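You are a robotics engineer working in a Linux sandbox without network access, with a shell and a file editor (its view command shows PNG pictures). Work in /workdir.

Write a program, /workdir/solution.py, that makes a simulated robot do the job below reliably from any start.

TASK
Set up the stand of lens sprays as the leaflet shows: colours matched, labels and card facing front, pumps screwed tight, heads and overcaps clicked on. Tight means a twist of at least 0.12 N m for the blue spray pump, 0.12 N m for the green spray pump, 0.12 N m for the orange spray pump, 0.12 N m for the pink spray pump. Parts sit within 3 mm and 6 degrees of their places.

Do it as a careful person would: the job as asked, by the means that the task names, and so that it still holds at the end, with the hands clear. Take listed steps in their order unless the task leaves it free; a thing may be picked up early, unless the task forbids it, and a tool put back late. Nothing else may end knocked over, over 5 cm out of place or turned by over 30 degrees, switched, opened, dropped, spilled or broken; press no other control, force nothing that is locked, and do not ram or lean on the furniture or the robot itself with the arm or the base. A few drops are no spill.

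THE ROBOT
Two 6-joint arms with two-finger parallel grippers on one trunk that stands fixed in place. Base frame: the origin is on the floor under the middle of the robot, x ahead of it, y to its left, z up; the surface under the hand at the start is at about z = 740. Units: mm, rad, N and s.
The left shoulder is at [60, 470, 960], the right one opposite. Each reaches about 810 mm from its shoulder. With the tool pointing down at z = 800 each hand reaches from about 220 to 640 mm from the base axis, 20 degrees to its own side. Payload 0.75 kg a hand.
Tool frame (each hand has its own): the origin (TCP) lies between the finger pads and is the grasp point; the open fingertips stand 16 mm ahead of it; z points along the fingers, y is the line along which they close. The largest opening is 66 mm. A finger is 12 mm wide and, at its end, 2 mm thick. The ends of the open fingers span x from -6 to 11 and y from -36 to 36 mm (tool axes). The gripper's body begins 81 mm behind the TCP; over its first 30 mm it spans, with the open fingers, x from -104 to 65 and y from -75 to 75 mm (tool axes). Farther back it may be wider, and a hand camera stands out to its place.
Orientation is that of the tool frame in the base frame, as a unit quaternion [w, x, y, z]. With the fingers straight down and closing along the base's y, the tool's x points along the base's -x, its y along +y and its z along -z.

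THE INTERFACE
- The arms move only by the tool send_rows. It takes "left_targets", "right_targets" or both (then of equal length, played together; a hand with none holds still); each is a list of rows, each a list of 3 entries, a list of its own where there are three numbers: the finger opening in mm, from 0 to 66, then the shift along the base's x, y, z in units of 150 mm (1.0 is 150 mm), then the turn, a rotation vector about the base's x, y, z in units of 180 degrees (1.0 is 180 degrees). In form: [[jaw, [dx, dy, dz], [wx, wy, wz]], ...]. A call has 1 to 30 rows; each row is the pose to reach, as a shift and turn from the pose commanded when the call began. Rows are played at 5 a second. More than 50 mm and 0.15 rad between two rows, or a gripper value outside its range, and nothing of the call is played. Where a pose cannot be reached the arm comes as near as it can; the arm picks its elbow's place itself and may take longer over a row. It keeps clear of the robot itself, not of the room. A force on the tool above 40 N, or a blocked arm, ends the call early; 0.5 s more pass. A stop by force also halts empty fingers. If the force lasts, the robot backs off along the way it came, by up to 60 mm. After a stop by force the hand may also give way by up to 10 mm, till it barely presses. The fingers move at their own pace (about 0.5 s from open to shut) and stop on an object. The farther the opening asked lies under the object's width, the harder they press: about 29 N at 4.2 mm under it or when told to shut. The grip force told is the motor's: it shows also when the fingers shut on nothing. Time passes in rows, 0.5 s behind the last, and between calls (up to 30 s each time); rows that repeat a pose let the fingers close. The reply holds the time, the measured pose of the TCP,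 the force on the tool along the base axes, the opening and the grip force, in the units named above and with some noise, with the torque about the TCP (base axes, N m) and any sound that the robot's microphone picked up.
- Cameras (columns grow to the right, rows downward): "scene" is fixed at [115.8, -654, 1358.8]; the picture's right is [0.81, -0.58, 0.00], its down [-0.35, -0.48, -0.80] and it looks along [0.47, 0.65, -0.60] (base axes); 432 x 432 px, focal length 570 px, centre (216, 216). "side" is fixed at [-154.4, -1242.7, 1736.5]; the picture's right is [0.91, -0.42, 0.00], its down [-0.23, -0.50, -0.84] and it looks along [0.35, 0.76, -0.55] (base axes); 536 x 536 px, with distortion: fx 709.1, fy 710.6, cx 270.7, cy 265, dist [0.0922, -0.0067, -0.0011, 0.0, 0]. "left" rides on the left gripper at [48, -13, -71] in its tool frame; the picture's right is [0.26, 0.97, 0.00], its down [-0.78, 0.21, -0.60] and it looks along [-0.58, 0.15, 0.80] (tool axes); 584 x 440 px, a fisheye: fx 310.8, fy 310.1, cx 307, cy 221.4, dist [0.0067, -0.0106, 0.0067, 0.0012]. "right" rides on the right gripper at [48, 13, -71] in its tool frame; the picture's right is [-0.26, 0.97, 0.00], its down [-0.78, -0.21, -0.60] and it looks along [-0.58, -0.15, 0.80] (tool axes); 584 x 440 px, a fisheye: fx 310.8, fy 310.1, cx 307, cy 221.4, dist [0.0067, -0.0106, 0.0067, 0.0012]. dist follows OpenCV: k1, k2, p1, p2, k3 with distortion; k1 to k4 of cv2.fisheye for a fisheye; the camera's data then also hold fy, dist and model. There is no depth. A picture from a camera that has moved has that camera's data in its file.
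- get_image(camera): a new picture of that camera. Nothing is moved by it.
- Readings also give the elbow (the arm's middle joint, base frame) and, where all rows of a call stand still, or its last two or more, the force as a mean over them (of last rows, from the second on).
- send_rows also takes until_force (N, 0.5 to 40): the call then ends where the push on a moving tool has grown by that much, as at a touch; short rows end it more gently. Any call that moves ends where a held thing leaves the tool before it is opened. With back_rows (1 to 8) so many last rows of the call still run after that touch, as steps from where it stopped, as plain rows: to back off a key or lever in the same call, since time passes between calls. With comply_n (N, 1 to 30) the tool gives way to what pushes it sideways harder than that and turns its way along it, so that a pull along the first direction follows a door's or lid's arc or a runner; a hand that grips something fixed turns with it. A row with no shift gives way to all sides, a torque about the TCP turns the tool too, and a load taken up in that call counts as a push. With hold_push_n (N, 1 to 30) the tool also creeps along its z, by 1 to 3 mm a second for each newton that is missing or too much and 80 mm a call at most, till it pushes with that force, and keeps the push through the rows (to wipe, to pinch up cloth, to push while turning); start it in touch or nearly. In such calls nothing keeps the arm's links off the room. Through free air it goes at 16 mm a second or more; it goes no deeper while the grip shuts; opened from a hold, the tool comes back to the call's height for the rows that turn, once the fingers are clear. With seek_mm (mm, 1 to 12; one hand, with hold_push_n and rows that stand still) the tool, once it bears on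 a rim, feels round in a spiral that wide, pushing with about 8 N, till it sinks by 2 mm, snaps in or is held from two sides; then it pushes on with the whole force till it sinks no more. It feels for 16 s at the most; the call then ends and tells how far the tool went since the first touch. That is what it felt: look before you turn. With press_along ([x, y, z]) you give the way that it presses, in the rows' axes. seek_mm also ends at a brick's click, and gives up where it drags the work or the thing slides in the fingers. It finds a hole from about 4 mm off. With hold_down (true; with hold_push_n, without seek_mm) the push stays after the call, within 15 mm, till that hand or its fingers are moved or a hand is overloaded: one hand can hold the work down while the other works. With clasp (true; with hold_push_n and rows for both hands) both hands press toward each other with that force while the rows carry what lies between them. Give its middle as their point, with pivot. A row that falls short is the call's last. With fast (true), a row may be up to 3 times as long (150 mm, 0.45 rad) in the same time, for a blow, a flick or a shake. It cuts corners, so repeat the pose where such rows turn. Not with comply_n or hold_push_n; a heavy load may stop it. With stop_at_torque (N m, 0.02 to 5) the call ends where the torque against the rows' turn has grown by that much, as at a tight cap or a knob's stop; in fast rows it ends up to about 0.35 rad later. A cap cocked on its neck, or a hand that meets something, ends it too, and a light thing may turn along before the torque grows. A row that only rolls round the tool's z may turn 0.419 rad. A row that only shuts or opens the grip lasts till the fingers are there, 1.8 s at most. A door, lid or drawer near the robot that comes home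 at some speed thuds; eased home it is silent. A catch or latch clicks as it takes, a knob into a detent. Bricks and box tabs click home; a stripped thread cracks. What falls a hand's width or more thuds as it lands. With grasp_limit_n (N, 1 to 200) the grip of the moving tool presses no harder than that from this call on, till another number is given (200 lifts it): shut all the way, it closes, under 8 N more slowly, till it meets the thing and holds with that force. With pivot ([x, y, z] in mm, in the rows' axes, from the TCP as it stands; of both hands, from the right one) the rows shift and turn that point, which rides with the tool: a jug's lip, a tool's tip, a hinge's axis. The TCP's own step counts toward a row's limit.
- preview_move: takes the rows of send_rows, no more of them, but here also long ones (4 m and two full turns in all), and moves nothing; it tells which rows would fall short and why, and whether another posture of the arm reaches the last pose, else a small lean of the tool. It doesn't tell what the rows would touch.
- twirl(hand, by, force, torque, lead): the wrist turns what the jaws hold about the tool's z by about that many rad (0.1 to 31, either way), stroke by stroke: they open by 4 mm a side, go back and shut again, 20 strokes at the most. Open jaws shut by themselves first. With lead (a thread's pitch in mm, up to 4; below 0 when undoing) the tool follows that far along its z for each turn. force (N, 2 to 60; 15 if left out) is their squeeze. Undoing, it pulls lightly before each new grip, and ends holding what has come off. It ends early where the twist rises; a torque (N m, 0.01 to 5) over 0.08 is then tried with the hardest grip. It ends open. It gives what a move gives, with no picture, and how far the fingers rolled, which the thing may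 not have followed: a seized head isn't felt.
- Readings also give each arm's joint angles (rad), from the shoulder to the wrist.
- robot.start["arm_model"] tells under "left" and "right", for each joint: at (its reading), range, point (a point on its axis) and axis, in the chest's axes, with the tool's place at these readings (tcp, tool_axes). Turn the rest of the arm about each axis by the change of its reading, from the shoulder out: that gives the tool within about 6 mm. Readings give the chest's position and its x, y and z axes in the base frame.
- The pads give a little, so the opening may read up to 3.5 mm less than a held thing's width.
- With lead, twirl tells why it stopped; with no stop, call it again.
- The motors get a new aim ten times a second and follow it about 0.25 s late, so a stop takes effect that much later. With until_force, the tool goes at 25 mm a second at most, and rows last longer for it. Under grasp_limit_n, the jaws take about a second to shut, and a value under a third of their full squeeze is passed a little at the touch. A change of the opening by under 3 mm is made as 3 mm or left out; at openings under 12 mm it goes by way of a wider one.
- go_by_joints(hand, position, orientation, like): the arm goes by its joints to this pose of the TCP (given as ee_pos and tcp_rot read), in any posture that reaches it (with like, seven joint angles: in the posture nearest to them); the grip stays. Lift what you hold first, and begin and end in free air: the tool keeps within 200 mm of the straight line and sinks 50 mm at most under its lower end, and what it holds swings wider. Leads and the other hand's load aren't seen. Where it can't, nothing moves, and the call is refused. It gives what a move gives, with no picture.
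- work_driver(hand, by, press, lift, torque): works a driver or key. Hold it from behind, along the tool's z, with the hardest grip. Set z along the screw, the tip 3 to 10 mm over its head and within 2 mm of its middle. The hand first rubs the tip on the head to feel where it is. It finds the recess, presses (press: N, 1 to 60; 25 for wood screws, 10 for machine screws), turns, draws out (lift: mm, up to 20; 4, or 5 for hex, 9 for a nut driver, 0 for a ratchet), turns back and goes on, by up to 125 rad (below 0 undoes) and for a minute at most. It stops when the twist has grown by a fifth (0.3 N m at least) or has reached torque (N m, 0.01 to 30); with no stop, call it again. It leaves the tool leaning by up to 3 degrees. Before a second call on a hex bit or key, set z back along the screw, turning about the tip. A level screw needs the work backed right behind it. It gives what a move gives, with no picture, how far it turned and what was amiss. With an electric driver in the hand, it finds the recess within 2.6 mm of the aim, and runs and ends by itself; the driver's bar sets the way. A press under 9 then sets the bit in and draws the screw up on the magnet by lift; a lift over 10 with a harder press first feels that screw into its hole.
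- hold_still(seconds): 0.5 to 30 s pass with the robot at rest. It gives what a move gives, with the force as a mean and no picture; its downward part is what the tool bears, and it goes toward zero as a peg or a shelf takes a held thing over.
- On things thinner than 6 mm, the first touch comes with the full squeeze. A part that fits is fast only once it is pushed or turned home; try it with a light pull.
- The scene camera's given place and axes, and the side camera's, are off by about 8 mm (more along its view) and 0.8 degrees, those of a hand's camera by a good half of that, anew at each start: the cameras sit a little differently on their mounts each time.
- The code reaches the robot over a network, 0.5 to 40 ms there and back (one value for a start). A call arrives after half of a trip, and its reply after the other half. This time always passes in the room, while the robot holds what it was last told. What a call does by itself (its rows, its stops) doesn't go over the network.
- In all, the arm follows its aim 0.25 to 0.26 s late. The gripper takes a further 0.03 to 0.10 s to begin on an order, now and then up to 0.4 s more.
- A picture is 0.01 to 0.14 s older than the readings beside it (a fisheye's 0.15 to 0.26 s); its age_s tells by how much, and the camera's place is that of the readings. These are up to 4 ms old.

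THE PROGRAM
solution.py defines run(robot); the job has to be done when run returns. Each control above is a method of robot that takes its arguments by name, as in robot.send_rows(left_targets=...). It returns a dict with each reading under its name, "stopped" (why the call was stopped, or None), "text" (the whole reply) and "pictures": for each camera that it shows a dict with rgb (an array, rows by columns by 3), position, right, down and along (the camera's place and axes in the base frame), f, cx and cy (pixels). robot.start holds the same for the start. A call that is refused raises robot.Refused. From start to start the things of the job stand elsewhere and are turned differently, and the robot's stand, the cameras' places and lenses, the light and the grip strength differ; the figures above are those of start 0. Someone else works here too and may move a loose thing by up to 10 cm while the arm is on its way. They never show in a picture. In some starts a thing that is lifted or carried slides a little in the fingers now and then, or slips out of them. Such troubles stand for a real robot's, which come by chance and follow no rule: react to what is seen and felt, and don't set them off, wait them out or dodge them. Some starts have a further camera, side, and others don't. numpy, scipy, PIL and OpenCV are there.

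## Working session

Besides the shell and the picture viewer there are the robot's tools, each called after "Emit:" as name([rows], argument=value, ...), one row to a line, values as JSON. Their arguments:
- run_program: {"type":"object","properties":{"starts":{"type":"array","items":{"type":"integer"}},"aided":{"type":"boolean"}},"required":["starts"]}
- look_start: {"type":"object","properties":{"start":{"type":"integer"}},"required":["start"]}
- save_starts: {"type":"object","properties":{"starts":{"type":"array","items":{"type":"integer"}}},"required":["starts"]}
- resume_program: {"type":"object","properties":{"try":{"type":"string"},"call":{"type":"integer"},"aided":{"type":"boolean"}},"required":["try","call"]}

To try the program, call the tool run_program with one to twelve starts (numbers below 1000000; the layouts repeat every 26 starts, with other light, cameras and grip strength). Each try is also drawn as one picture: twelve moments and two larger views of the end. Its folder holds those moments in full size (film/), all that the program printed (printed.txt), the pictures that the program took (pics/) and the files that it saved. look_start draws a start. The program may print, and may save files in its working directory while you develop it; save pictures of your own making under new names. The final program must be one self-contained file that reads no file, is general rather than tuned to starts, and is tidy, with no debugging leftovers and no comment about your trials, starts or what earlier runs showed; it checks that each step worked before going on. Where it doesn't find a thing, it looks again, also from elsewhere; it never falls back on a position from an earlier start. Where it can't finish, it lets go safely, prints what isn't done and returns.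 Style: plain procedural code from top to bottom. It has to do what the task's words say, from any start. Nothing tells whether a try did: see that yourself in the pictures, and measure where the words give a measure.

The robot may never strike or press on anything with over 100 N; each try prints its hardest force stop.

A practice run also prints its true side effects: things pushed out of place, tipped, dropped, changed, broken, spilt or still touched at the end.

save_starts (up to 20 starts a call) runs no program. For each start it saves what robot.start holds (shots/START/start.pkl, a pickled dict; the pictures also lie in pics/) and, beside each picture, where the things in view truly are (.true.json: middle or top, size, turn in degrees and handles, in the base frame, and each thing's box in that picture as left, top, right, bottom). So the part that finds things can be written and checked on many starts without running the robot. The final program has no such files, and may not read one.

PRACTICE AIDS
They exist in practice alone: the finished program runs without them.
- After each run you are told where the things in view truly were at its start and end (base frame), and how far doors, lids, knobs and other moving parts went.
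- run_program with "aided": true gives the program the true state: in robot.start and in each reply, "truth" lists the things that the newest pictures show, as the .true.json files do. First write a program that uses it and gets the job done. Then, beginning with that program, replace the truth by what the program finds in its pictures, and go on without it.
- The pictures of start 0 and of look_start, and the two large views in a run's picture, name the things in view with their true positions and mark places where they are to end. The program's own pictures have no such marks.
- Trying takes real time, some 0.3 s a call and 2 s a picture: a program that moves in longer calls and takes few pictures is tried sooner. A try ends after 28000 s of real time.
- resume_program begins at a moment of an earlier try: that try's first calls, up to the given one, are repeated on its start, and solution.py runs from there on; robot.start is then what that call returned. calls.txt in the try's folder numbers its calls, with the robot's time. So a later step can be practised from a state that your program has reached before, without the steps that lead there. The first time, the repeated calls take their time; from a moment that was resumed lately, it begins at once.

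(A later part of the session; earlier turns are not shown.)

```bash
cd /workdir && cat src/d_shape.py src/e_see.py
```

```text
# ---------------------------------------------------------------- shapes
# A thing is a dict with its kind, its colour and its pose: in the base frame, or in the tool
# frame of the hand that holds it. Its own z points up and its front faces its own -x.

COLOURS = ("blue", "green", "orange", "pink")


def solid(corners, paint=None, rounding=0.0):
    """A convex solid: corners, face planes, and points on its edges with both faces' normals."""
    corners = np.asarray(corners, float)
    hull, edges = ConvexHull(corners), []
    normals = hull.equations[:, :3]
    for face, neighbours in enumerate(hull.neighbors):
        for k, other in enumerate(neighbours):
            if other > face and normals[face] @ normals[other] < 0.9999:
                a, b = corners[np.delete(hull.simplices[face], k)]
                count = int(np.ceil(norm(b - a) ** 0.75 / 1.6))
                edges += [[a + (b - a) * (i + 0.5) / count, unit(b - a), normals[face], normals[other]]
                          for i in range(count)]
    middle = (corners.min(0) + corners.max(0)) / 2
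    return {"corners": corners, "planes": np.unique(hull.equations.round(4), axis=0), "paint": paint, "rounding": rounding,
            "edges": np.array(edges), "middle": middle, "radius": norm(corners - middle).max()}


def block(half_x, half_y, low, high, corner=0.0, paint=None, rounding=0.0, at=(0, 0)):
    """An upright prism with rounded corners: one radius, or one for each corner."""
    angles = (np.arange(24) + 0.5) * 15 * DEG
    ring, corner = np.c_[np.cos(angles), np.sin(angles)], np.repeat(np.broadcast_to(corner, 4), 6)[:, None]
    ring = np.sign(ring) * ((half_x, half_y) - corner) + ring * corner * 1.004 + at
    return solid([[x, y, z] for x, y in np.unique(ring, axis=0) for z in (low, high)], paint, rounding)


def rod(radius, low, high, paint=None, rounding=0.0):
    return block(radius, radius, low, high, radius, paint, rounding)


def finger(side, stations):
    return solid([[x, PAD[1] + side * y, z] for z, x0, x1, y0, y1 in stations for x in (x0, x1) for y in (y0, y1)])


PAD = np.array([2.7, 0.7, 0])
FINGER = np.array([[16, -2.1, 7.6, 0, 2.65], [-20, -14.9, 15.1, 3.55, 17.4], [-36, -22, 18.5, 5, 24],
                   [-47, -27, 26, 6, 28], [-80, -24, 22, 7, 28]])
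SHAPES = {
    "bottle": [block(16.7, 16.7, 0, 62, 3.8, "own"), rod(8.2, 58, 74, "own")],
    "pump": [rod(12.55, 0, 14.8, "own", 1.6), rod(8.95, 10, 20.1, "own", 1.8), rod(1.95, 16, 29.9, "white", 1.7),
             rod(1.5, -50, 3, "white")],
    "head": [block(6.65, 6.65, 0, 14.1, (3.2, 3.2, 6.65, 6.65), "own"),
             solid(rod(2.15, 6.4, 6.8)["corners"] @ turn(1, np.pi / 2) + 9.5 * UP, "white")],
    "cap": [rod(11, 0, 26.8, "own")],
    "card": [block(1.5, 110, 0, 170)] + [block(0.1, 24.4, 24, 117.3, 0, colour, at=(-1.6, 53.75 * (1.5 - k)))
                                         for k, colour in enumerate(COLOURS)],
    "stand": [block(44.8, 134.9, 0, 30, 6, "dark")],
    "fixtures": [block(14, 122, 0, 18, at=(119, 160)), block(20, 120, 0, 56, at=(117, -168)),
                 block(30, 400, -10, 290, at=(185, -335)), block(170, 150, -10, 60, at=(-25, -480)),
                 block(20, 900, -10, 600, at=(305, 0))],
    "mat": [block(171, 295, -9, 0, at=(-24, 0)), block(600, 900, -30, -9)],
}
FINGERS = {side: [finger(side, FINGER[:3]), finger(side, FINGER[2:])] for side in (-1, 1)}


def place_of(thing, view=None):
    """A thing's pose in the base frame, now or when a picture was taken."""
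    if not thing.get("hand"):
        return thing["pose"]
    return (view["hands"][thing["hand"]][0] if view else tool_pose(thing["hand"])) @ thing["pose"]


def paint_of(thing, part):
    return thing["colour"] if part["paint"] == "own" else part["paint"]


def crossing(part, frame, eye, points, grow):
    """Where lines from an eye (0) through points (1) enter a solid; infinite if they miss it."""
    back = inverse(frame)
    start, way = apply(back, eye), (points - eye) @ back[:3, :3].T
    if norm(np.cross(part["middle"] - start, unit(way))).min() > part["radius"] + grow:
        return np.full(len(points), np.inf)
    gap, speed = part["planes"] @ np.append(start, 1) - grow, way @ part["planes"][:, :3].T + 1e-9
    enter = np.where(speed < 0, -gap / speed, 0).max(1)
    return np.where(enter < np.where(speed > 0, -gap / speed, np.inf).min(1), enter, np.inf)


def among(item, items):
    return any(item is other for other in items)


def in_sight(view, points, things=(), part=None, paint=None):
    """Which points neither fingers nor things hide; the given things, or this part of them, don't count.

    With a paint, things of that paint also hide the points that lie before them.
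    """
    eye, clear = view["eye"][:3, 3], np.ones(len(points), bool)
    if not len(points):
        return clear
    reached = 1 - 1.5 / norm(points - eye)
    for tool, jaw in view["hands"].values():
        for side, pieces in FINGERS.items():
            for piece in pieces:
                clear &= crossing(piece, tool @ pose((0, side * jaw / 2, 0)), eye, points, 1.0) > 1
    for other in STATE["things"].values():
        for piece in SHAPES[other["kind"]] if other["kind"] != "mat" else ():
            if not among(other, things) or (part is not None and piece is not part):
                alike = paint is not None and paint_of(other, piece) == paint
                enter = crossing(piece, place_of(other, view), eye, points, 3.0 if alike else 0.4)
                clear &= np.isinf(enter) if alike else enter > reached
    return clear
# ---------------------------------------------------------------- measuring things in pictures

HUES = {"blue": (222, 32, 0.35), "green": (125, 48, 0.3), "orange": (22, 13, 0.68), "pink": (335, 30, 0.33)}


def ramp(values, middle, width):
    return np.clip((values - middle) / width + 0.5, 0, 1)


def likeness(rgb, paint):
    """How much colours look like a paint, from 0 to 1."""
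    hsv = cv2.cvtColor(np.float32(rgb).reshape(-1, 1, 3) / 255, cv2.COLOR_RGB2HSV).reshape(np.shape(rgb))
    hue, strength, light = np.moveaxis(hsv, -1, 0)
    if paint == "dark":
        return ramp(-light, -0.45, 0.2) * ramp(rgb[..., 2] + 14.0 - 0.85 * rgb[..., 0], 0, 14)
    if paint == "white":
        return ramp(-strength, -0.3, 0.25)
    middle, spread, least = HUES[paint]
    return ramp(spread - np.abs(wrap((hue - middle) * DEG)) / DEG, 0, 8) * ramp(strength, least, 0.14) * ramp(light, 0.1, 0.06)


def outline(view, thing, part, frame):
    """A part's outline as far as it shows: points in the thing's frame, pixels, outward directions."""
    points, along, first, second = np.moveaxis(part["edges"], 1, 0)
    to_eye = apply(inverse(frame), view["eye"][:3, 3]) - points
    rim = (first * to_eye).sum(1) * (second * to_eye).sum(1) < 0
    points, along, outward = points[rim], along[rim], unit(first + second)[rim]
    across = unit(np.cross(along, to_eye[rim]))
    across *= np.sign((across * outward).sum(1))[:, None]
    points = points + part["rounding"] * (outward[:, 2:] > 0) * (across - outward / (outward * first[rim]).sum(1)[:, None])
    pixels, ahead, outside = (project(view, apply(frame, p)) for p in (points, points + along, points + across))
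    normals = unit((ahead - pixels)[:, ::-1] * (1, -1))
    normals *= np.sign((normals * (outside - pixels)).sum(1))[:, None]
    keep = in_picture(view, pixels, 6)
    keep[keep] = in_sight(view, apply(frame, points[keep]), [thing], part)
    return points[keep], pixels[keep], normals[keep]


def find_edges(view, pixels, normals, paint, reach):
    """The three likeliest edges along each normal: how many pixels out they lie, and their worth."""
    steps = np.arange(-reach - 4, reach + 4.5)
    spots = pixels[:, None] + steps[:, None] * normals[:, None]
    line = np.mean([sample(view["rgb"], spots + aside * normals[:, None, ::-1] * (1, -1)) for aside in (-1.2, 0, 1.2)], 0)
    windows = np.lib.stride_tricks.sliding_window_view(line, 7, axis=1)
    step = norm(windows @ np.array([0, 0.35, 0.65, 0, -0.65, -0.35, 0]))
    worth = step ** 2 / (step ** 2 + (0.1 * norm(windows.mean(-1)) + 6) ** 2)
    drop = 0 if paint is None else np.lib.stride_tricks.sliding_window_view(
        likeness(line, paint), 7, axis=1) @ np.array([1, 1, 1, 0, -1, -1, -1]) / 3
    before, peak, after = step[:, :-2], step[:, 1:-1], step[:, 2:]
    worth = (worth * np.clip(0.45 + 0.55 * drop, 0, 1))[:, 1:-1] * (peak >= before) * (peak > after)
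    shifts = steps[4:-4] + np.clip(0.5 * (before - after) / np.minimum(before - 2 * peak + after, -1e-3), -0.5, 0.5)
    best = np.argsort(-worth, axis=1)[:, :3]
    return np.take_along_axis(shifts, best, 1), np.take_along_axis(worth, best, 1)


def match_edges(slopes, shifts, worths, spread, guesses, widths):
    """The unknowns that put most outline points on an edge, and the worth of each point's edge."""
    for width in widths:
        misses = shifts - (guesses @ slopes.T)[..., None]
        pulls = worths * np.exp(-0.5 * (misses / width[:, None]) ** 2)
        chosen = pulls.argmax(2)[..., None]
        pull, miss = (np.take_along_axis(values, chosen, 2)[..., 0] for values in (pulls, misses))
        weighted = slopes.T * (0.6 * pull / width ** 2)[:, None]
        merit = 0.6 * pull.sum(1) - 0.5 * ((guesses / spread) ** 2).sum(1)
        guesses = guesses + np.linalg.solve(weighted @ slopes + np.diag(spread ** -2.0), (
            (weighted * miss[:, None]).sum(2) - guesses / spread ** 2)[..., None])[..., 0]
    return guesses[merit.argmax()], pull[merit.argmax()]


def fit(thing, views, spread, reach=8.0):
    """Moves a thing's pose till its outline lies on the pictures' edges; returns how well it does.

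    spread: how far the pose may be off along and about each axis; reach: how far to look, in mm.
    """
    if not views:
        return 0.0
    begin, parts, middle = thing["pose"], SHAPES[thing["kind"]], SHAPES[thing["kind"]][0]["middle"]
    sizes = np.array([view["focal"][0] / norm(apply(place_of(thing, view), middle) - view["eye"][:3, 3]) for view in views])
    play_of = [0.1 if view["hand"] == thing.get("hand") or len(views) == 1 else 0.35 for view in views]
    spread = np.r_[np.maximum(spread, 1e-6), 0.15, np.repeat(play_of, 3)]
    unknown, chance = np.zeros(len(spread)), np.random.default_rng(0)
    for span in (reach, max(reach / 3, 1.5), 1.5):
        lines = [(np.zeros((0, len(spread))), np.zeros((0, 3)), np.zeros((0, 3)), np.zeros(0))]
        for number, view in enumerate(views):
            own = slice(7 + 3 * number, 10 + 3 * number)
            frame = moved(place_of(thing, view), unknown[own])
            carrier = (frame @ inverse(thing["pose"]))[:3, :3]
            for part in parts:
                points, pixels, normals = outline(view, thing, part, frame)
                if len(points) < 3:
                    continue
                shifts, worths = find_edges(view, pixels, normals, paint_of(thing, part),
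                                            int(np.clip(span * sizes[number], 3, 45)))
                world, slope = apply(frame, points), np.zeros((len(points), len(spread)))
                slope[:, own] = np.stack([((project(view, world + 0.1 * axis) - pixels) * normals).sum(1) * 10
                                          for axis in np.eye(3)], 1)
                slope[:, :3] = slope[:, own] @ carrier
                slope[:, 3:6] = np.cross((points - middle) @ thing["pose"][:3, :3].T, slope[:, :3])
                shifts, slope[:, 6] = shifts + (slope @ unknown)[:, None], 1
                lines.append((slope, shifts, worths, np.full(len(points), sizes[number])))
        slopes, shifts, worths, scales = (np.concatenate(column) for column in zip(*lines))
        count = int(np.clip(12000 / (len(slopes) + 1), 2, 60)) if span == reach else 1
        guesses = unknown + chance.normal(size=(count, len(spread))) * spread * (np.arange(count) > 0)[:, None] * (spread != 0.35)
        widths = [np.maximum(scales * span * share, 0.8) for share in (0.3, 0.3, 0.2, 0.12, 0.07, 0.04, 0.04, 0.04)]
        unknown, pull = match_edges(slopes, shifts, worths, spread, guesses, widths)
        rot = spin(unknown[3:6]) @ begin[:3, :3]
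        thing["pose"] = pose(apply(begin, middle) + unknown[:3] - rot @ middle, rot)
    STATE["dbg"] = (unknown, len(pull))
    return pull.sum() / max(len(pull), 15)


def find_mount(hand, views):
    """Finds how a camera sits on its hand from the edges of the open fingers."""
    view = dict(views[0], rgb=np.percentile([v["rgb"] for v in views], 75, axis=0).astype(np.uint8))
    (tip, back, front, _, thick), (root, far_back, far_front, far_inner, far_outer) = FINGER[:2]
    lines = [((back, 0, tip), (far_back, far_inner, root), 14), ((front, thick, tip), (far_front, far_outer, root), 14),
             ((back, 0, tip), (front, 0, tip), 5)]
    points = np.vstack([np.linspace(a, b, count + 2)[1:-1] for a, b, count in lines])
    along = np.vstack([np.tile(unit(np.subtract(b, a)), (count, 1)) for a, b, count in lines])
    points = points + (0, view["hands"][hand][1] / 2, 0)
    points, along = np.vstack([points, points * (1, -1, 1)]) + (0, PAD[1], 0), np.vstack([along, along * (1, -1, 1)])

    def seen(mount, where):
        view["eye"] = pose(view["mount"][:3, 3] + mount[:3], spin(mount[3:6]) @ view["mount"][:3, :3])
        return project(view, where)

    mount, spread = np.zeros(7), np.array([4, 4, 6, 0.008, 0.008, 0.008, 0.2])
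    for reach in (40, 25, 12, 6, 3):
        pixels = seen(mount, points)
        normals = unit((seen(mount, points + along) - pixels)[:, ::-1] * (1, -1))
        inside = np.repeat(pixels.reshape(2, -1, 2).mean(1), len(points) // 2, 0)
        normals *= np.sign(((pixels - inside) * normals).sum(1))[:, None]
        shift, worth = (values[:, 0] for values in find_edges(view, pixels, normals, "dark", reach))
        found = worth > 0.6
        slopes = np.stack([((seen(mount + step, points) - pixels) * normals).sum(1) * 1e4
                           for step in np.eye(7) * 1e-4], 1)[found] + np.eye(7)[6]
        misses = shift[found] + slopes[:, :6] @ mount[:6]
        for _ in range(5):
            weight = 6 / (1 + ((misses - slopes @ mount) / (reach / 3)) ** 2)
            mount = np.linalg.solve((slopes.T * weight) @ slopes + np.diag(spread ** -2.0), (slopes.T * weight) @ misses)
    if (np.abs(misses - slopes @ mount) < 1).sum() < 45:
        raise Failed(f"the fingers are not found in the {hand} camera's pictures")
    STATE["mount"][hand], STATE["lens"][hand] = mount[:6], view
```

```bash
cd /workdir && cat src/f_plan.py src/g_grasp.py
```

```text
# ---------------------------------------------------------------- keeping clear

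def hand_balls(hand, jaw):
    """Points with radii that fill a hand, in its tool frame."""
    balls = []
    for side in (-1, 1):
        for z in (16, 10, 3, -5, -13, -20, -28, -36):
            x0, x1, y0, y1 = (np.interp(-z, -FINGER[:, 0], FINGER[:, k]) for k in range(1, 5))
            balls += [[x, side * (jaw / 2 + y), z, 0] for x in (x0, (x0 + x1) / 2, x1) for y in (y0, y1)]
        balls += [[x, side * (jaw / 2 + 17), z, 12] for x in (-15, 14) for z in (-48, -66)]
    balls += [[x, y, -95, 16] for x in (-14, 10) for y in np.linspace(-61, 61, 7)]
    balls += [[-4, 0, -125, 35], [-4, 0, -165, 36], [0, 0, -205, 42], [-78, 0, -120, 31], [-45, 0, -122, 16],
              [53, 13 * SIDE[hand], -77, 14], [36, 13 * SIDE[hand], -86, 9]]
    balls = np.array(balls, float)
    return balls + np.outer(0.03 * np.maximum(-balls[:, 2], 0), (0, 0, 0, 1)) + (0, PAD[1], 0, 0)


def arm_balls(hand, q):
    """Places along the forearm, for one or many sets of joint angles."""
    places = linkage(hand, q)[1]
    return places[..., 3:4, :] + np.linspace(0.18, 1, 6)[:, None] * (places[..., 2:3, :] - places[..., 3:4, :])


def outer_points(thing):
    """Points that cover a thing, in its own frame."""
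    points = np.vstack([part["edges"][:, 0] for part in SHAPES[thing["kind"]]])
    return points[np.unique((points / 7).round(), axis=0, return_index=True)[1]]


def load_of(hand):
    return next((thing for thing in STATE["things"].values() if thing.get("hand") == hand), None)


def gaps(points, radii, skip=(), far=40.0):
    """The distance of balls from the nearest thing, up to a limit."""
    gap = np.full(points.shape[:-1], far)
    flat, radii = points.reshape(-1, 3), np.broadcast_to(radii, gap.shape).ravel()
    for thing in STATE["things"].values():
        if among(thing, skip):
            continue
        frame, parts = place_of(thing), SHAPES[thing["kind"]]
        for part in parts[:1] if thing["kind"] == "card" else parts:
            corners = apply(frame, part["corners"])
            near = np.nonzero(np.abs(flat[:, 2] - corners[:, 2].mean()) < np.ptp(corners[:, 2]) / 2 + far + radii)[0]
            near = near[(np.abs(flat[near] - corners.mean(0)).T < np.ptp(corners, axis=0)[:, None] / 2 + far + radii[near]).all(0)]
            planes = part["planes"] @ inverse(frame)
            depth = (flat[near] @ planes[:, :3].T + planes[:, 3]).max(1) - radii[near]
            gap.ravel()[near] = np.minimum(gap.ravel()[near], depth)
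    return gap


def clearance(hand, tools, jaw=None, skip=(), loaded=True, alone=False):
    """How far the arm and its load stay from everything else, for many tool poses."""
    balls, load = hand_balls(hand, opening(hand) if jaw is None else jaw), load_of(hand)
    if load and loaded:
        balls = np.vstack([balls, np.pad(apply(load["pose"], outer_points(load)), ((0, 0), (0, 1)))])
    points = np.concatenate([apply(tools, balls[:, :3]), arm_balls(hand, solve_joints(hand, tools))], 1)
    radii = np.r_[balls[:, 3], np.full(6, 42.0)]
    gap = gaps(points, radii, tuple(skip) + (load,))
    gap = np.minimum(gap, np.maximum(points[..., 0] - 185, points[..., 2] - 870) - radii).min(1)
    if not alone:
        other = OTHER[hand]
        coarse = np.array([[0, 0, -10, 25 + opening(other) / 4], [0, 0, -50, 35 + opening(other) / 4], [0, -45, -92, 42],
                           [0, 45, -92, 42], [45, 0, -80, 28], [-75, 0, -120, 38], [0, 0, -150, 45], [0, 0, -205, 45]])
        centres = np.vstack([apply(tool_pose(other), coarse[:, :3]), arm_balls(other, joints(other))])
        for centre, radius in zip(centres, np.r_[coarse[:, 3], np.full(6, 45.0)]):
            gap = np.minimum(gap, (norm(points - centre) - radii).min(1) - radius - 10)
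    return gap


def route(hand, goal):
    """Joint angles of a clear way to a tool pose, or None."""
    begin, end = joints(hand), solve_joints(hand, goal)

    def lifted(q, height, back):
        tool = forward(hand, q)
        tool = moved(tool, height * UP + back * unit((shoulder(hand) - tool[:3, 3]) * (1, 1, 0)))
        return [] if height + back == 0 or joint_room(hand, tool) < 0 else [solve_joints(hand, tool)]

    lifts = ((0, 0), (45, 0), (100, 10), (170, 50), (70, 120))
    ways = [lifted(begin, *first) + lifted(end, *last) + [end] for first in lifts for last in lifts]
    chance = np.random.default_rng(0)
    for _ in range(40):
        via = (begin + end) / 2 + chance.normal((0, -0.35, 0.2, 0, 0, 0), (0.3, 0.25, 0.3, 0.1, 0.4, 0.3))
        if joint_room(hand, forward(hand, via)) > 0:
            ways.append(lifted(begin, 45, 0) + [via] + lifted(end, 45, 0) + [end])
    levers = np.array([600, 600, 450, 150, 200, 100])
    for way in sorted(ways, key=lambda way: norm(np.diff([begin] + way, axis=0) * levers).sum()):
        path = np.vstack([[begin]] + [np.linspace(a, b, int(norm((b - a) * levers) / 14) + 2)[1:]
                                      for a, b in zip([begin] + way, way)])
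        tools = forward(hand, path)
        gap = clearance(hand, tools)
        gone = np.r_[0, np.cumsum(norm(np.diff(path, axis=0) * levers))]
        if (gap >= np.minimum(np.minimum(gap[0] + 0.1 * gone, gap[-1] + 0.1 * (gone[-1] - gone)), 22) - 2).all():
            return way
    return None


def travel(hand, goal, jaw=None, pace=34.0):
    way = route(hand, goal)
    if way is None:
        raise Failed(f"the {hand} arm finds no clear way")
    for q in way[:-1]:
        drive(hand, [q], pace=pace)
    drive(hand, way[-1:], jaw=jaw, pace=pace, rest=1)
    learn_bias(hand)


def park(hand):
    goal = pose((300, -430 * SIDE[hand], 1010), aimed(0, 75 * DEG))
    if norm(tool_pose(hand)[:3, 3] - goal[:3, 3]) > 30:
        travel(hand, goal)


def watch(hand, points, things=(), earlier=(), toward=None, away=150):
    """Takes a picture of points on things, from another direction than the earlier ones."""
    headings, pitches, aways, slants = (grid.ravel() for grid in np.meshgrid(
        np.arange(-180, 180, 12) * DEG, np.arange(30, 116, 12) * DEG, (115, 150, 200, 270), (0.25, 0.45)))
    rots, middle, lens = aimed(headings, pitches), np.mean(points, 0), STATE["lens"][hand]
    sights = np.c_[-np.sin(slants), np.full(len(slants), -0.1 * SIDE[hand]), np.cos(slants)]
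    tools = pose(middle - (rots @ (lens["mount"][:3, 3] + aways[:, None] * sights)[..., None])[..., 0], rots)
    eyes = tools @ lens["mount"]
    backs = unit(eyes[:, :3, 3] - middle)
    cost = 0.6 * norm((solve_joints(hand, tools) - joints(hand)) * (2, 2, 2, 0.6, 0.6, 0.4)) + np.abs(aways - away) / 35
    for view in earlier:
        cost += 20 * np.maximum(np.abs(backs @ unit(view["eye"][:3, 3] - middle)) - 0.45, 0) ** 2
    if toward is not None:
        cost += 8 * (1 - backs @ unit(np.asarray(toward, float)))
    order = np.argsort(cost)
    order = order[(joint_room(hand, tools[order]) > 0.06) & (tools[order, 2, 3] > MAT_TOP + 100)]
    for part in np.array_split(order, len(order) // 150 + 1):
        for k in part[clearance(hand, tools[part]) > 16]:
            view = dict(lens, eye=eyes[k], hands={h: (tools[k] if h == hand else tool_pose(h), opening(h)) for h in HANDS})
            if in_picture(view, project(view, points), 25).all() and in_sight(view, points, things).all() and route(hand, tools[k]):
                travel(hand, tools[k])
                return look(hand)
    return None
# ---------------------------------------------------------------- choosing grasps
# A grasp is the tool's pose in the frame of the thing. Where no single grasp serves at both
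# ends of a move, the thing is set down on the way and taken anew.

# height on the thing, depth between the fingers, width, step between headings, cost
HOLDS = {"bottle": [(50, 4, 33.5, 90, 0), (48, 18, 33.5, 90, 3), (14, 18, 33.5, 90, 5), (70.5, 10.5, 16.5, 15, 5)],
         "pump": [(9.5, 10, 25, 15, 0)],
         "head": [(10, 10.5, 13.8, 15, 0)],
         "cap": [(14, 9, 22, 15, 0)]}
LIFT = {"bottle": 38, "pump": 72, "head": 22, "cap": 26, "card": 35}


def grasps_for(kind):
    """Grasps with their widths and costs."""
    found = []
    if kind == "card":
        spots = [(y, 158, np.arange(30, 151, 10)) for y in (0, -60, 60)] + [
            (102, 158, np.arange(0, 61, 10)), (-102, 158, np.arange(120, 181, 10))]
        for y, z, pitches in spots:
            for pitch in pitches * DEG:
                for rot in aimed(-90 * DEG, pitch, np.array([0, np.pi])):
                    found.append((pose((0, y, z) - rot @ (PAD + (0, 0, 2)), rot), 3, abs(y) / 15))
    for height, depth, width, step, cost in HOLDS.get(kind, ()):
        for heading in np.arange(0, 360, step) * DEG:
            for rot in aimed(heading, np.arange(-175, 181, 5 if step == 90 or heading % (np.pi / 2) < 0.01 else 10) * DEG):
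                if width > 30 or kind != "bottle" or rot[2, 2] < 0:
                    blind = kind == "head" and rot[0, 0] > -0.55
                    found.append((pose(height * UP - rot @ (PAD + (0, 0, depth)), rot), width, cost + 4 * blind))
    return [np.array(column) for column in zip(*found)]


def backed_off(tools, share=1.0):
    """Where the open hand waits before it closes in on a grasp."""
    return moved(tools, share * (14 * UP - 30 * tools[..., :3, 2]))


def posture_cost(hand, tools, kind):
    """How awkward tool poses are for taking or setting down; infinite where they can't be had."""
    steep, flipped = np.arcsin(np.clip(-tools[..., 2, 2], -1, 1)) / DEG, tools[..., 2, 0] > 0.3
    fair = (np.abs(tools[..., 2, 1]) < 0.12) & (steep > (-5 if kind == "card" else 28))
    room = np.min([joint_room(hand, t) for t in (tools[fair], moved(tools[fair], LIFT[kind] * UP), backed_off(tools[fair]))], 0)
    cost = np.full(fair.shape, np.inf)
    straight = np.maximum(1 - (solve_joints(hand, tools[fair])[:, 2] - JOINT_LOW[2]) / 0.7, 0)
    cost[fair] = np.where(room > 0, 3 * np.maximum(1 - room / 0.3, 0) ** 2 + 4 * straight ** 2, np.inf)
    return cost + ((steep - 58) / (40 if kind == "card" else 18)) ** 2 + 3 * flipped


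def crowding_cost(hand, tools, widths, thing, at_rest):
    """The cost of coming near to other things on the way in and out of grasps."""
    cost = np.zeros(len(tools))
    for width in np.unique(widths):
        own = tools[widths == width]
        ways = np.concatenate([own, backed_off(own, 0.4), backed_off(own)])
        gap = clearance(hand, ways, min(width + (26 if at_rest is None else 12), 66), () if at_rest else (thing,), False, True)
        gap = np.minimum(gap.reshape(3, -1).min(0), clearance(hand, moved(own, LIFT[thing["kind"]] * UP), width, (thing,), False, True))
        gap -= 4 * (thing["kind"] == "card")
        cost[widths == width] = np.where(gap > 0.5, 2 * np.maximum(1 - gap / 4, 0), np.inf)
    return cost


def resting(kind, place, rot):
    """The pose of a thing that rests, turned so, with its middle over a place."""
    parts = SHAPES[kind]
    low = min((part["corners"] @ rot.T)[:, 2].min() for part in parts)
    return pose(np.asarray(place) - (rot @ parts[0]["middle"]) * (1, 1, 0) - low * UP, rot)


def free_spots(thing, count=6):
    """Places on the mat with room around them."""
    grid = np.array([(x, y, 0) for x in np.arange(-160, 70, 15) for y in np.arange(-250, 251, 15)], float)
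    spots = apply(STATE["things"]["mat", None]["pose"], grid)
    room = gaps(spots + 12 * UP, 0, (thing, STATE["things"]["mat", None]), 90.0)
    merit, chosen = room - 0.12 * np.abs(spots[:, 1]) - 0.1 * np.abs(spots[:, 0] - 400), []
    merit[room < (45 if thing["kind"] == "bottle" else 28)] = -np.inf
    while len(chosen) < count and merit.max() > -np.inf:
        chosen.append(spots[merit.argmax()])
        merit[norm(spots - chosen[-1]) < 75] = -np.inf
    return chosen


def is_upright(thing):
    return place_of(thing)[2, 2] > 0.9


def turned(frame, step):
    """A pose turned about its own z in all steps of so many degrees."""
    return list(frame @ pose(rot=turn(2, np.arange(0, 360, step) * DEG)))


def way_stations(thing):
    """Poses in which a thing may be set down on the mat on its way."""
    kind, stations = thing["kind"], []
    rots = [] if kind in ("pump", "card") else [np.eye(3)]
    if not is_upright(thing) and kind != "card":
        rots += list(turn(1, np.pi / 2) @ turn(2, np.arange(4) * np.pi / 2))
    for spot in free_spots(thing) if rots else ():
        stations += [resting(kind, spot, turn(2, yaw) @ rot) for rot in rots for yaw in np.arange(0, 360, 30) * DEG]
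    return stations


def plan_move(thing, goals, stations=(), hands=HANDS):
    """The first leg of the best way to a goal: hand, grasp, width, both end poses, and whether it ends there."""
    kind, frame = thing["kind"], place_of(thing)
    middle = apply(frame, SHAPES[kind][0]["middle"])
    askew = np.array({"bottle": [0, -7, 7, -14, 14, -21, 21], "card": [0, 4, 8, 11, 14, 17, 20]}.get(kind, [0]))
    starts = [pose(middle) @ pose(rot=turn(2, angle * DEG)) @ pose(-middle) @ frame for angle in askew]
    grasps, widths, extra = grasps_for(kind)
    poses = np.array(starts + list(goals) + list(stations))
    tools = poses[:, None] @ grasps
    if kind == "card":
        tools[:len(starts), :, :3, 3] = tools[0, :, :3, 3]
    cost = np.hstack([posture_cost(hand, tools, kind) + extra / 2 + (0 if hand in hands else np.inf) for hand in HANDS])
    first, last = len(starts), len(starts) + len(goals)
    cost[:first] += (np.abs(askew) / 1.6)[:, None]
    checked = np.zeros(len(poses), bool)
    while True:
        onward = np.where((np.arange(len(poses)) >= first) & (np.arange(len(poses)) < last), 0, np.inf)
        for _ in range(4):
            by_grasp = (cost + onward[:, None]).min(0)
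            onward[last:] = (cost[last:] + by_grasp).min(1) + 7
        if not np.isfinite((cost[:first] + by_grasp).min()):
            return None
        rows, columns = [(cost[:first] + by_grasp).min(1).argmin()], []
        while not first <= rows[-1] < last:
            columns.append((cost[rows[-1]] + by_grasp).argmin())
            rows.append((cost[:, columns[-1]] + onward).argmin())
        if checked[rows].all():
            break
        for row in np.array(rows)[~checked[rows]]:
            checked[row] = True
            for hand, part in zip(HANDS, np.split(cost[row], 2)):
                fair = np.isfinite(part)
                part[fair] += crowding_cost(hand, tools[row, fair], widths[fair], thing, None if 0 < row < first else row == 0)
    number, k = divmod(columns[0], len(grasps))
    STATE["dbg"] = [(HANDS[c // len(grasps)], widths[c % len(grasps)], [(np.round(np.array([np.arctan2(t[1, 2], t[0, 2]), np.arcsin(-t[2, 2])]) / DEG).tolist(), "F" * int(t[2, 0] > .3), round(float(cost[r, c]), 1)) for r in rows[i:i + 2] for t in [tools[r, c % len(grasps)]]]) for i, c in enumerate(columns)], askew[rows[0]]
    return {"hand": HANDS[number], "grasp": grasps[k], "width": widths[k], "take": inverse(frame) @ tools[rows[0], k],
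            "goal": poses[rows[1]], "last": rows[1] < last, "askew": rows[0] > 0}
```

```bash
cd /workdir && cat src/h_find.py
```

```text
# ---------------------------------------------------------------- finding things
# Colour votes from all pictures give likely places; there each way of resting is tried against
# the colours and then the edges. Label, nozzle and opening tell which way round a thing is.

MAT_TOP = 749.0
SLOT, GROOVE = np.array([30.0, 0, 10]), np.array([119.4, 160, 0])
FIXED = ("mat", "stand", "fixtures")
SURVEY = [(300, 330, 950, 0, 100, 0), (420, 340, 940, -35, 80, 25), (490, 210, 970, -35, 55, -25),
          (470, 60, 960, -15, 60, 35), (400, -30, 960, -45, 70, 0), (370, 30, 930, -30, 95, -25),
          (290, 130, 1010, 5, 75, 20), (270, 0, 930, -15, 105, 40), (400, 170, 930, -5, 85, -50),
          (330, 230, 910, -30, 60, 0), (430, 270, 1010, 0, 95, 0)]


def lattice(*axes):
    return np.stack(np.meshgrid(*axes, indexing="ij"), -1).reshape(-1, len(axes)).astype(float)


def ring(radius, count=12):
    return radius * turn(2, np.arange(count) * 2 * np.pi / count)[:, :, 0]


def hollow(radius):
    return np.vstack([ring(radius * share) for share in (0.3, 0.55, 0.75)]), ring(radius * 0.95), -UP, False


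# points on a mark, points beside it, the way it faces, and whether it is white (or a dark hollow)
MARKS_OF = {"bottle": [(lattice([-16.7], [-9, -3, 3, 9], [27, 33, 49, 56]), lattice([-16.7], [-9, 0, 9], [14, 19]),
                        -np.eye(3)[0], True)],
            "head": [(lattice([-6.8], [-0.8, 0, 0.8], [8.7, 9.5, 10.3]),
                      np.array([(-5.4, -3.9, 9), (-6.4, 4, 9), (-5.4, -3.9, 7), (-6.4, 4, 7), (-6.6, 0, 4.5)]),
                      -np.eye(3)[0], True)],
            "cap": [hollow(11)]}


def name_of(thing):
    return " ".join(filter(None, (thing["colour"], thing["kind"])))


def middle_of(thing):
    return apply(place_of(thing), SHAPES[thing["kind"]][0]["middle"])


def has_heading(thing):
    return thing["kind"] not in ("pump", "cap") or abs(place_of(thing)[2, 2]) < 0.9


def survey():
    """Takes pictures from many postures and calibrates arms and cameras with them."""
    views = []
    for hand in HANDS:
        park(OTHER[hand])
        side, own = -SIDE[hand], []
        for x, y, z, heading, pitch, roll in SURVEY:
            travel(hand, pose((x, side * y - 30 * (side < 0), z), aimed(side * heading * DEG, pitch * DEG, side * roll * DEG)))
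            own.append(look(hand))
        find_mount(hand, own)
        views += own
    for view in views:
        place_view(view, STATE["offset"][view["hand"]], STATE["mount"][view["hand"]])
    calibrate(views)
    return views


def on_furniture(points):
    """The places on table, mat, stand or rack that lie under points."""
    floor = np.full(len(points), -np.inf)
    for kind in FIXED:
        frame = STATE["things"][kind, None]["pose"]
        for part in SHAPES[kind]:
            local = apply(inverse(frame), points) * (1, 1, 0) + part["middle"] * UP
            inside = (local @ part["planes"][:, :3].T + part["planes"][:, 3]).max(1) < 0
            floor[inside] = np.maximum(floor[inside], frame[2, 3] + part["corners"][:, 2].max())
    return np.c_[points[:, :2], floor]


def painted(view, points, paint):
    pixels = project(view, points)
    return likeness(sample(view["rgb"], pixels), paint) * in_picture(view, pixels)


def votes(views, points, paint):
    """The share of the pictures with a clear sight of each point that show a paint there."""
    shown = np.array([in_picture(view, project(view, points)) & in_sight(view, points, paint=paint) for view in views])
    return (shown * [painted(view, points, paint) for view in views]).sum(0) / (shown.sum(0) + 0.15 * len(views) ** 0.7)


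def best_views(thing, views, count=7):
    """The nearest pictures that show most of a thing."""
    points, merits = outer_points(thing), []
    for view in views:
        own = apply(place_of(thing, view), points)
        share = (in_picture(view, project(view, own), 4) & in_sight(view, own, [thing])).mean()
        merits.append(share ** 2 / norm(own.mean(0) - view["eye"][:3, 3]) * (share > 0.3))
    return [views[k] for k in np.argsort(merits)[::-1][:count] if merits[k] > 0]


def colour_match(thing, views, frames=None):
    """For poses of a thing: the share of it that shows in its colour, and that of its surroundings."""
    parts = [part for part in SHAPES[thing["kind"]] if part["paint"] == "own"]
    points = np.vstack([part["corners"][::5] for part in parts])
    middle, half = (points.min(0) + points.max(0)) / 2, np.ptp(points, axis=0) / 2
    shells = [middle + (points - middle) * (1 + grow / half) for grow in (-1.8, 3.5)]
    sums = np.zeros((2, 1 if frames is None else len(frames), 2))
    for view in views:
        own = place_of(thing, view)[None] if frames is None else frames
        for total, shell in zip(sums, shells):
            world = apply(own, shell).reshape(-1, 3)
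            shown = in_picture(view, project(view, world))
            if len(own) == 1:
                shown &= in_sight(view, world, [thing], paint=thing["colour"])
            total += np.stack([painted(view, world, thing["colour"]) * shown, shown], 1).reshape(len(own), -1, 2).sum(1)
    return sums[..., 0] / (sums[..., 1] + 0.15 * len(points))


def mark_shown(thing, views, frame):
    """How strongly the pictures speak for (above 0) or against a thing's mark being where a pose has it."""
    total = 0.0
    for on, beside, facing, white in MARKS_OF[thing["kind"]]:
        for view in views:
            world, sight = apply(frame, np.vstack([on, beside])), view["eye"][:3, 3] - apply(frame, on.mean(0))
            weight = np.clip(unit(sight) @ frame[:3, :3] @ facing - 0.15, 0, 0.45) * min(700 / norm(sight), 4)
            if weight and in_picture(view, project(view, world)).all() and in_sight(view, world, [thing]).all():
                rgb = sample(view["rgb"], project(view, world)) + 12.0
                inner, outer = np.split(np.log(rgb.min(1)) if white else -np.log(rgb.max(1)), [len(on)])
                contrast = inner.mean() - np.median(outer) if white else np.percentile(inner, 80) - np.median(outer)
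                total += weight * np.clip(contrast / (0.2 if white else 0.3) - 1, -1, 1.5)
    return total


def orient(thing, views):
    """Turns a thing the way round that its mark shows; returns the way to look from if that is in doubt."""
    kind, middle = thing["kind"], SHAPES[thing["kind"]][0]["middle"]
    if kind not in MARKS_OF:
        return None
    rots = turn(0, np.array([0, np.pi])) if kind == "cap" else turn(2, np.arange(0, 360, 90 if kind == "bottle" else 10) * DEG)
    frames = thing["pose"] @ pose(middle - rots @ middle, rots)
    shown = np.array([mark_shown(thing, views, frame) for frame in frames])
    facings = frames[:, :3, :3] @ MARKS_OF[kind][0][2]
    best = shown.argmax()
    rivals = np.where(facings @ facings[best] < 0.6, shown, -np.inf)
    thing["pose"] = frames[best]
    STATE["dbg"] = (shown[best], rivals.max())
    if shown[best] - rivals.max() > 1 and shown[best] > (0.5 if kind == "head" else -0.5):
        return None
    unsure = (shown > shown[best] - 1) & (facings[:, 2] > -0.5)
    return facings[np.argmax(np.where(unsure, -np.abs(shown) - 0.2 * facings[:, 0], -np.inf))]


def resting_turns(kind, raised):
    yaws = turn(2, np.arange(0, 360, 15) * DEG)
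    standing, lying = {"bottle": (6, 24), "pump": (1, 0) if raised else (0, 24), "head": (1, 0), "cap": (1, 12)}[kind]
    return np.vstack([yaws[:standing], yaws[:lying] @ turn(1, np.pi / 2)])


def find(sought, views):
    """Looks for a loose thing in pictures; tells whether it is found."""
    kind, colour = sought["kind"], sought["colour"]
    STATE["things"].pop((kind, colour), None)
    if not views:
        return False
    grid = on_furniture(apply(STATE["things"]["mat", None]["pose"], lattice(np.arange(-225, 285, 3.5), np.arange(-330, 325, 3.5), [0])))
    grid = grid[grid[:, 2] < MAT_TOP + (40 if kind == "bottle" else 70)]
    grid = grid[np.argsort(-sum(painted(view, grid + 5 * UP, colour) for view in views))[:2500]]
    score, tried = votes(views, grid + 5 * UP, colour), []
    while len(tried) < 30 and score.max() > 0.35:
        peak = grid[score.argmax()]
        near = (norm(grid - peak) < 45) & (score > 0.6 * score.max()) & (grid[:, 2] == peak[2])
        blob = connected_components(norm(grid[near, None] - grid[near]) < 6)[1]
        spot = grid[near][blob == blob[score[near].argmax()]].mean(0)
        score[norm(grid - peak) < 22] = 0
        raised = spot[2] > MAT_TOP + 40
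        rots = resting_turns(kind, raised)
        frames = np.array([pose(spot, rot) if kind == "pump" and rot[2, 2] > 0.9 else resting(kind, spot, rot) for rot in rots])
        thing = {"kind": kind, "colour": colour, "pose": frames[0]}
        seen = best_views(thing, views, 5)
        shifts = lattice([-2, -1, 0, 1, 2], [-2, -1, 0, 1, 2], [0]) * (5 if kind == "bottle" else 2.5)
        trials = moved(frames[:, None], shifts).reshape(-1, 4, 4)
        inner, outer = colour_match(thing, seen, trials)
        merit = (inner - 0.6 * outer) * (0.8 if raised != (kind == "pump") else 1)
        for upright in (True, False):
            own = np.where((trials[:, 2, 2] > 0.9) == upright, merit, -1)
            tried.append((own.max(), trials[own.argmax()], seen))
    found = []
    for merit, frame, seen in sorted(tried, key=lambda trial: -trial[0])[:4]:
        if merit > 0.2:
            thing = {"kind": kind, "colour": colour, "pose": frame}
            edges = fit(thing, seen, [4, 4, 1.5, 0, 0, 0.2 * has_heading(thing)])
            inner, outer = colour_match(thing, seen)[:, 0]
            found.append((edges + inner - 0.6 * outer, edges, inner, thing, outer, merit))
    STATE["dbg"] = [np.array([f[0], f[1], f[2], f[4], f[5]]) for f in sorted(found, key=lambda f: -f[0])[:2]]
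    _, edges, inner, thing = max(found, key=lambda trial: trial[0], default=(0, 0, 0, None))[:4]
    if edges < 0.2 or inner < 0.55 or edges + inner < 0.9:
        return False
    STATE["things"][kind, colour] = sought
    sought.update(pose=thing["pose"], hand=None, base=None)
    return True


def view_of(points, things=(), earlier=(), toward=None, away=150):
    """A picture of points by the free hand that is better placed for it, or None."""
    for hand in sorted(HANDS, key=lambda hand: norm(shoulder(hand) - points[0])):
        if not load_of(hand):
            if not load_of(OTHER[hand]):
                park(OTHER[hand])
            view = watch(hand, points, things, earlier, toward, away)
            if view:
                return view
    return None


def search(thing, views):
    """Looks over ever more of the table, outward from where a thing was thought to be, till it is found."""
    spots = on_furniture(apply(STATE["things"]["mat", None]["pose"], lattice(np.arange(-200, 270, 30), np.arange(-300, 301, 30), [0])))
    spots = spots[spots[:, 2] < MAT_TOP + 70] + 10 * UP
    spots = spots[gaps(spots, 0) > 0]
    spots = spots[np.argsort(norm(spots - middle_of(thing)))]
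    for _ in range(25):
        for view in views:
            spots = spots[~(in_picture(view, project(view, spots), 20) & in_sight(view, spots) & (norm(spots - view["eye"][:3, 3]) < 400))]
        if not len(spots):
            break
        view, spots = view_of(spots[:1], toward=UP, away=250), spots[1:]
        if view:
            views.append(view)
            if find(thing, views):
                return
    raise Failed(f"the {name_of(thing)} is not found")


def inspect(thing):
    """Makes sure by fresh pictures where a thing is and which way round."""
    views, toward = [], None
    for _ in range(5):
        view = view_of(middle_of(thing)[None], [thing], views, toward, 150 if views else 220)
        views += [view] if view else []
        if thing.get("base") and fit_resting(thing, views, 3, 3) > 0.2:
            thing["sure"] = True
            return
        if not find(thing, views):
            search(thing, views)
        toward = orient(thing, views)
        note("inspect", name_of(thing), middle_of(thing), thing["pose"][:3, 0], thing["pose"][2, 2], toward, STATE["dbg"])
        thing["sure"] = toward is None
        if thing["sure"] and len(best_views(thing, views)) > 1:
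            break
    fit_resting(thing, best_views(thing, views), 2)


def find_all(views):
    """Finds the kit and its parts; a part that is not found is first sought behind the card."""
    find_kit(views)
    hidden = STATE["things"]["card", None]["pose"] @ pose((70, 0, 0))
    parts = {(kind, colour): {"kind": kind, "colour": colour, "pose": hidden, "sure": False}
             for kind in ("pump", "bottle", "cap", "head") for colour in COLOURS}
    for thing in [thing for thing in parts.values() if find(thing, views)]:
        seen = best_views(thing, views)
        thing["sure"] = orient(thing, views) is None and len(seen) > 2
        fit(thing, seen, [2, 2, 1.5, 0, 0, 0.1 * has_heading(thing)], 4)
    for key, thing in parts.items():
        if key not in STATE["things"]:
            attempt(inspect, thing, 1)
    return parts


def find_kit(views):
    """Finds the stand, and with it the mat and the fixtures; then the card in its holder."""
    xs, ys = np.arange(330, 740, 5), np.arange(-330, 330, 5)
    dark = votes(views, lattice(xs, ys, [MAT_TOP + 30]), "dark").reshape(len(xs), len(ys)).astype(np.float32)
    trials = []
    for yaw in np.arange(-30, 31, 3) * DEG:
        local = np.abs(lattice(np.arange(-120, 121, 5), np.arange(-165, 166, 5), [0]) @ turn(2, yaw))[:, :2] - (45, 135)
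        inside, around = local.max(1) < 0, np.abs(local.max(1) - 18) < 12
        match = cv2.filter2D(dark, -1, (inside / inside.sum() - around / around.sum()).reshape(49, -1))
        i, j = np.unravel_index(match.argmax(), match.shape)
        trials.append((match.max(), xs[i], ys[j], yaw))
    match, x, y, yaw = max(trials)
    stand = {"kind": "stand", "colour": None, "pose": pose((x, y, MAT_TOP), turn(2, yaw))}
    q = fit(stand, best_views(stand, views, 10), [6, 6, 2, 0, 0, 0.04], 12)
    if match < 0.3 or q < 0.15:
        raise Failed("the stand is not found")
    STATE["things"].update({(kind, None): dict(stand, kind=kind) for kind in FIXED})
    card = {"kind": "card", "colour": None, "sure": True, "pose": stand["pose"] @ pose(GROOVE)}
    q2 = fit(card, best_views(card, views, 8), [4, 4, 2, 0, 0.05, 0.02])
    if q2 < 0.2:
        raise Failed("the card is not found")
    STATE["things"]["card", None] = card
    STATE["dbg"] = (match, q, q2)
```

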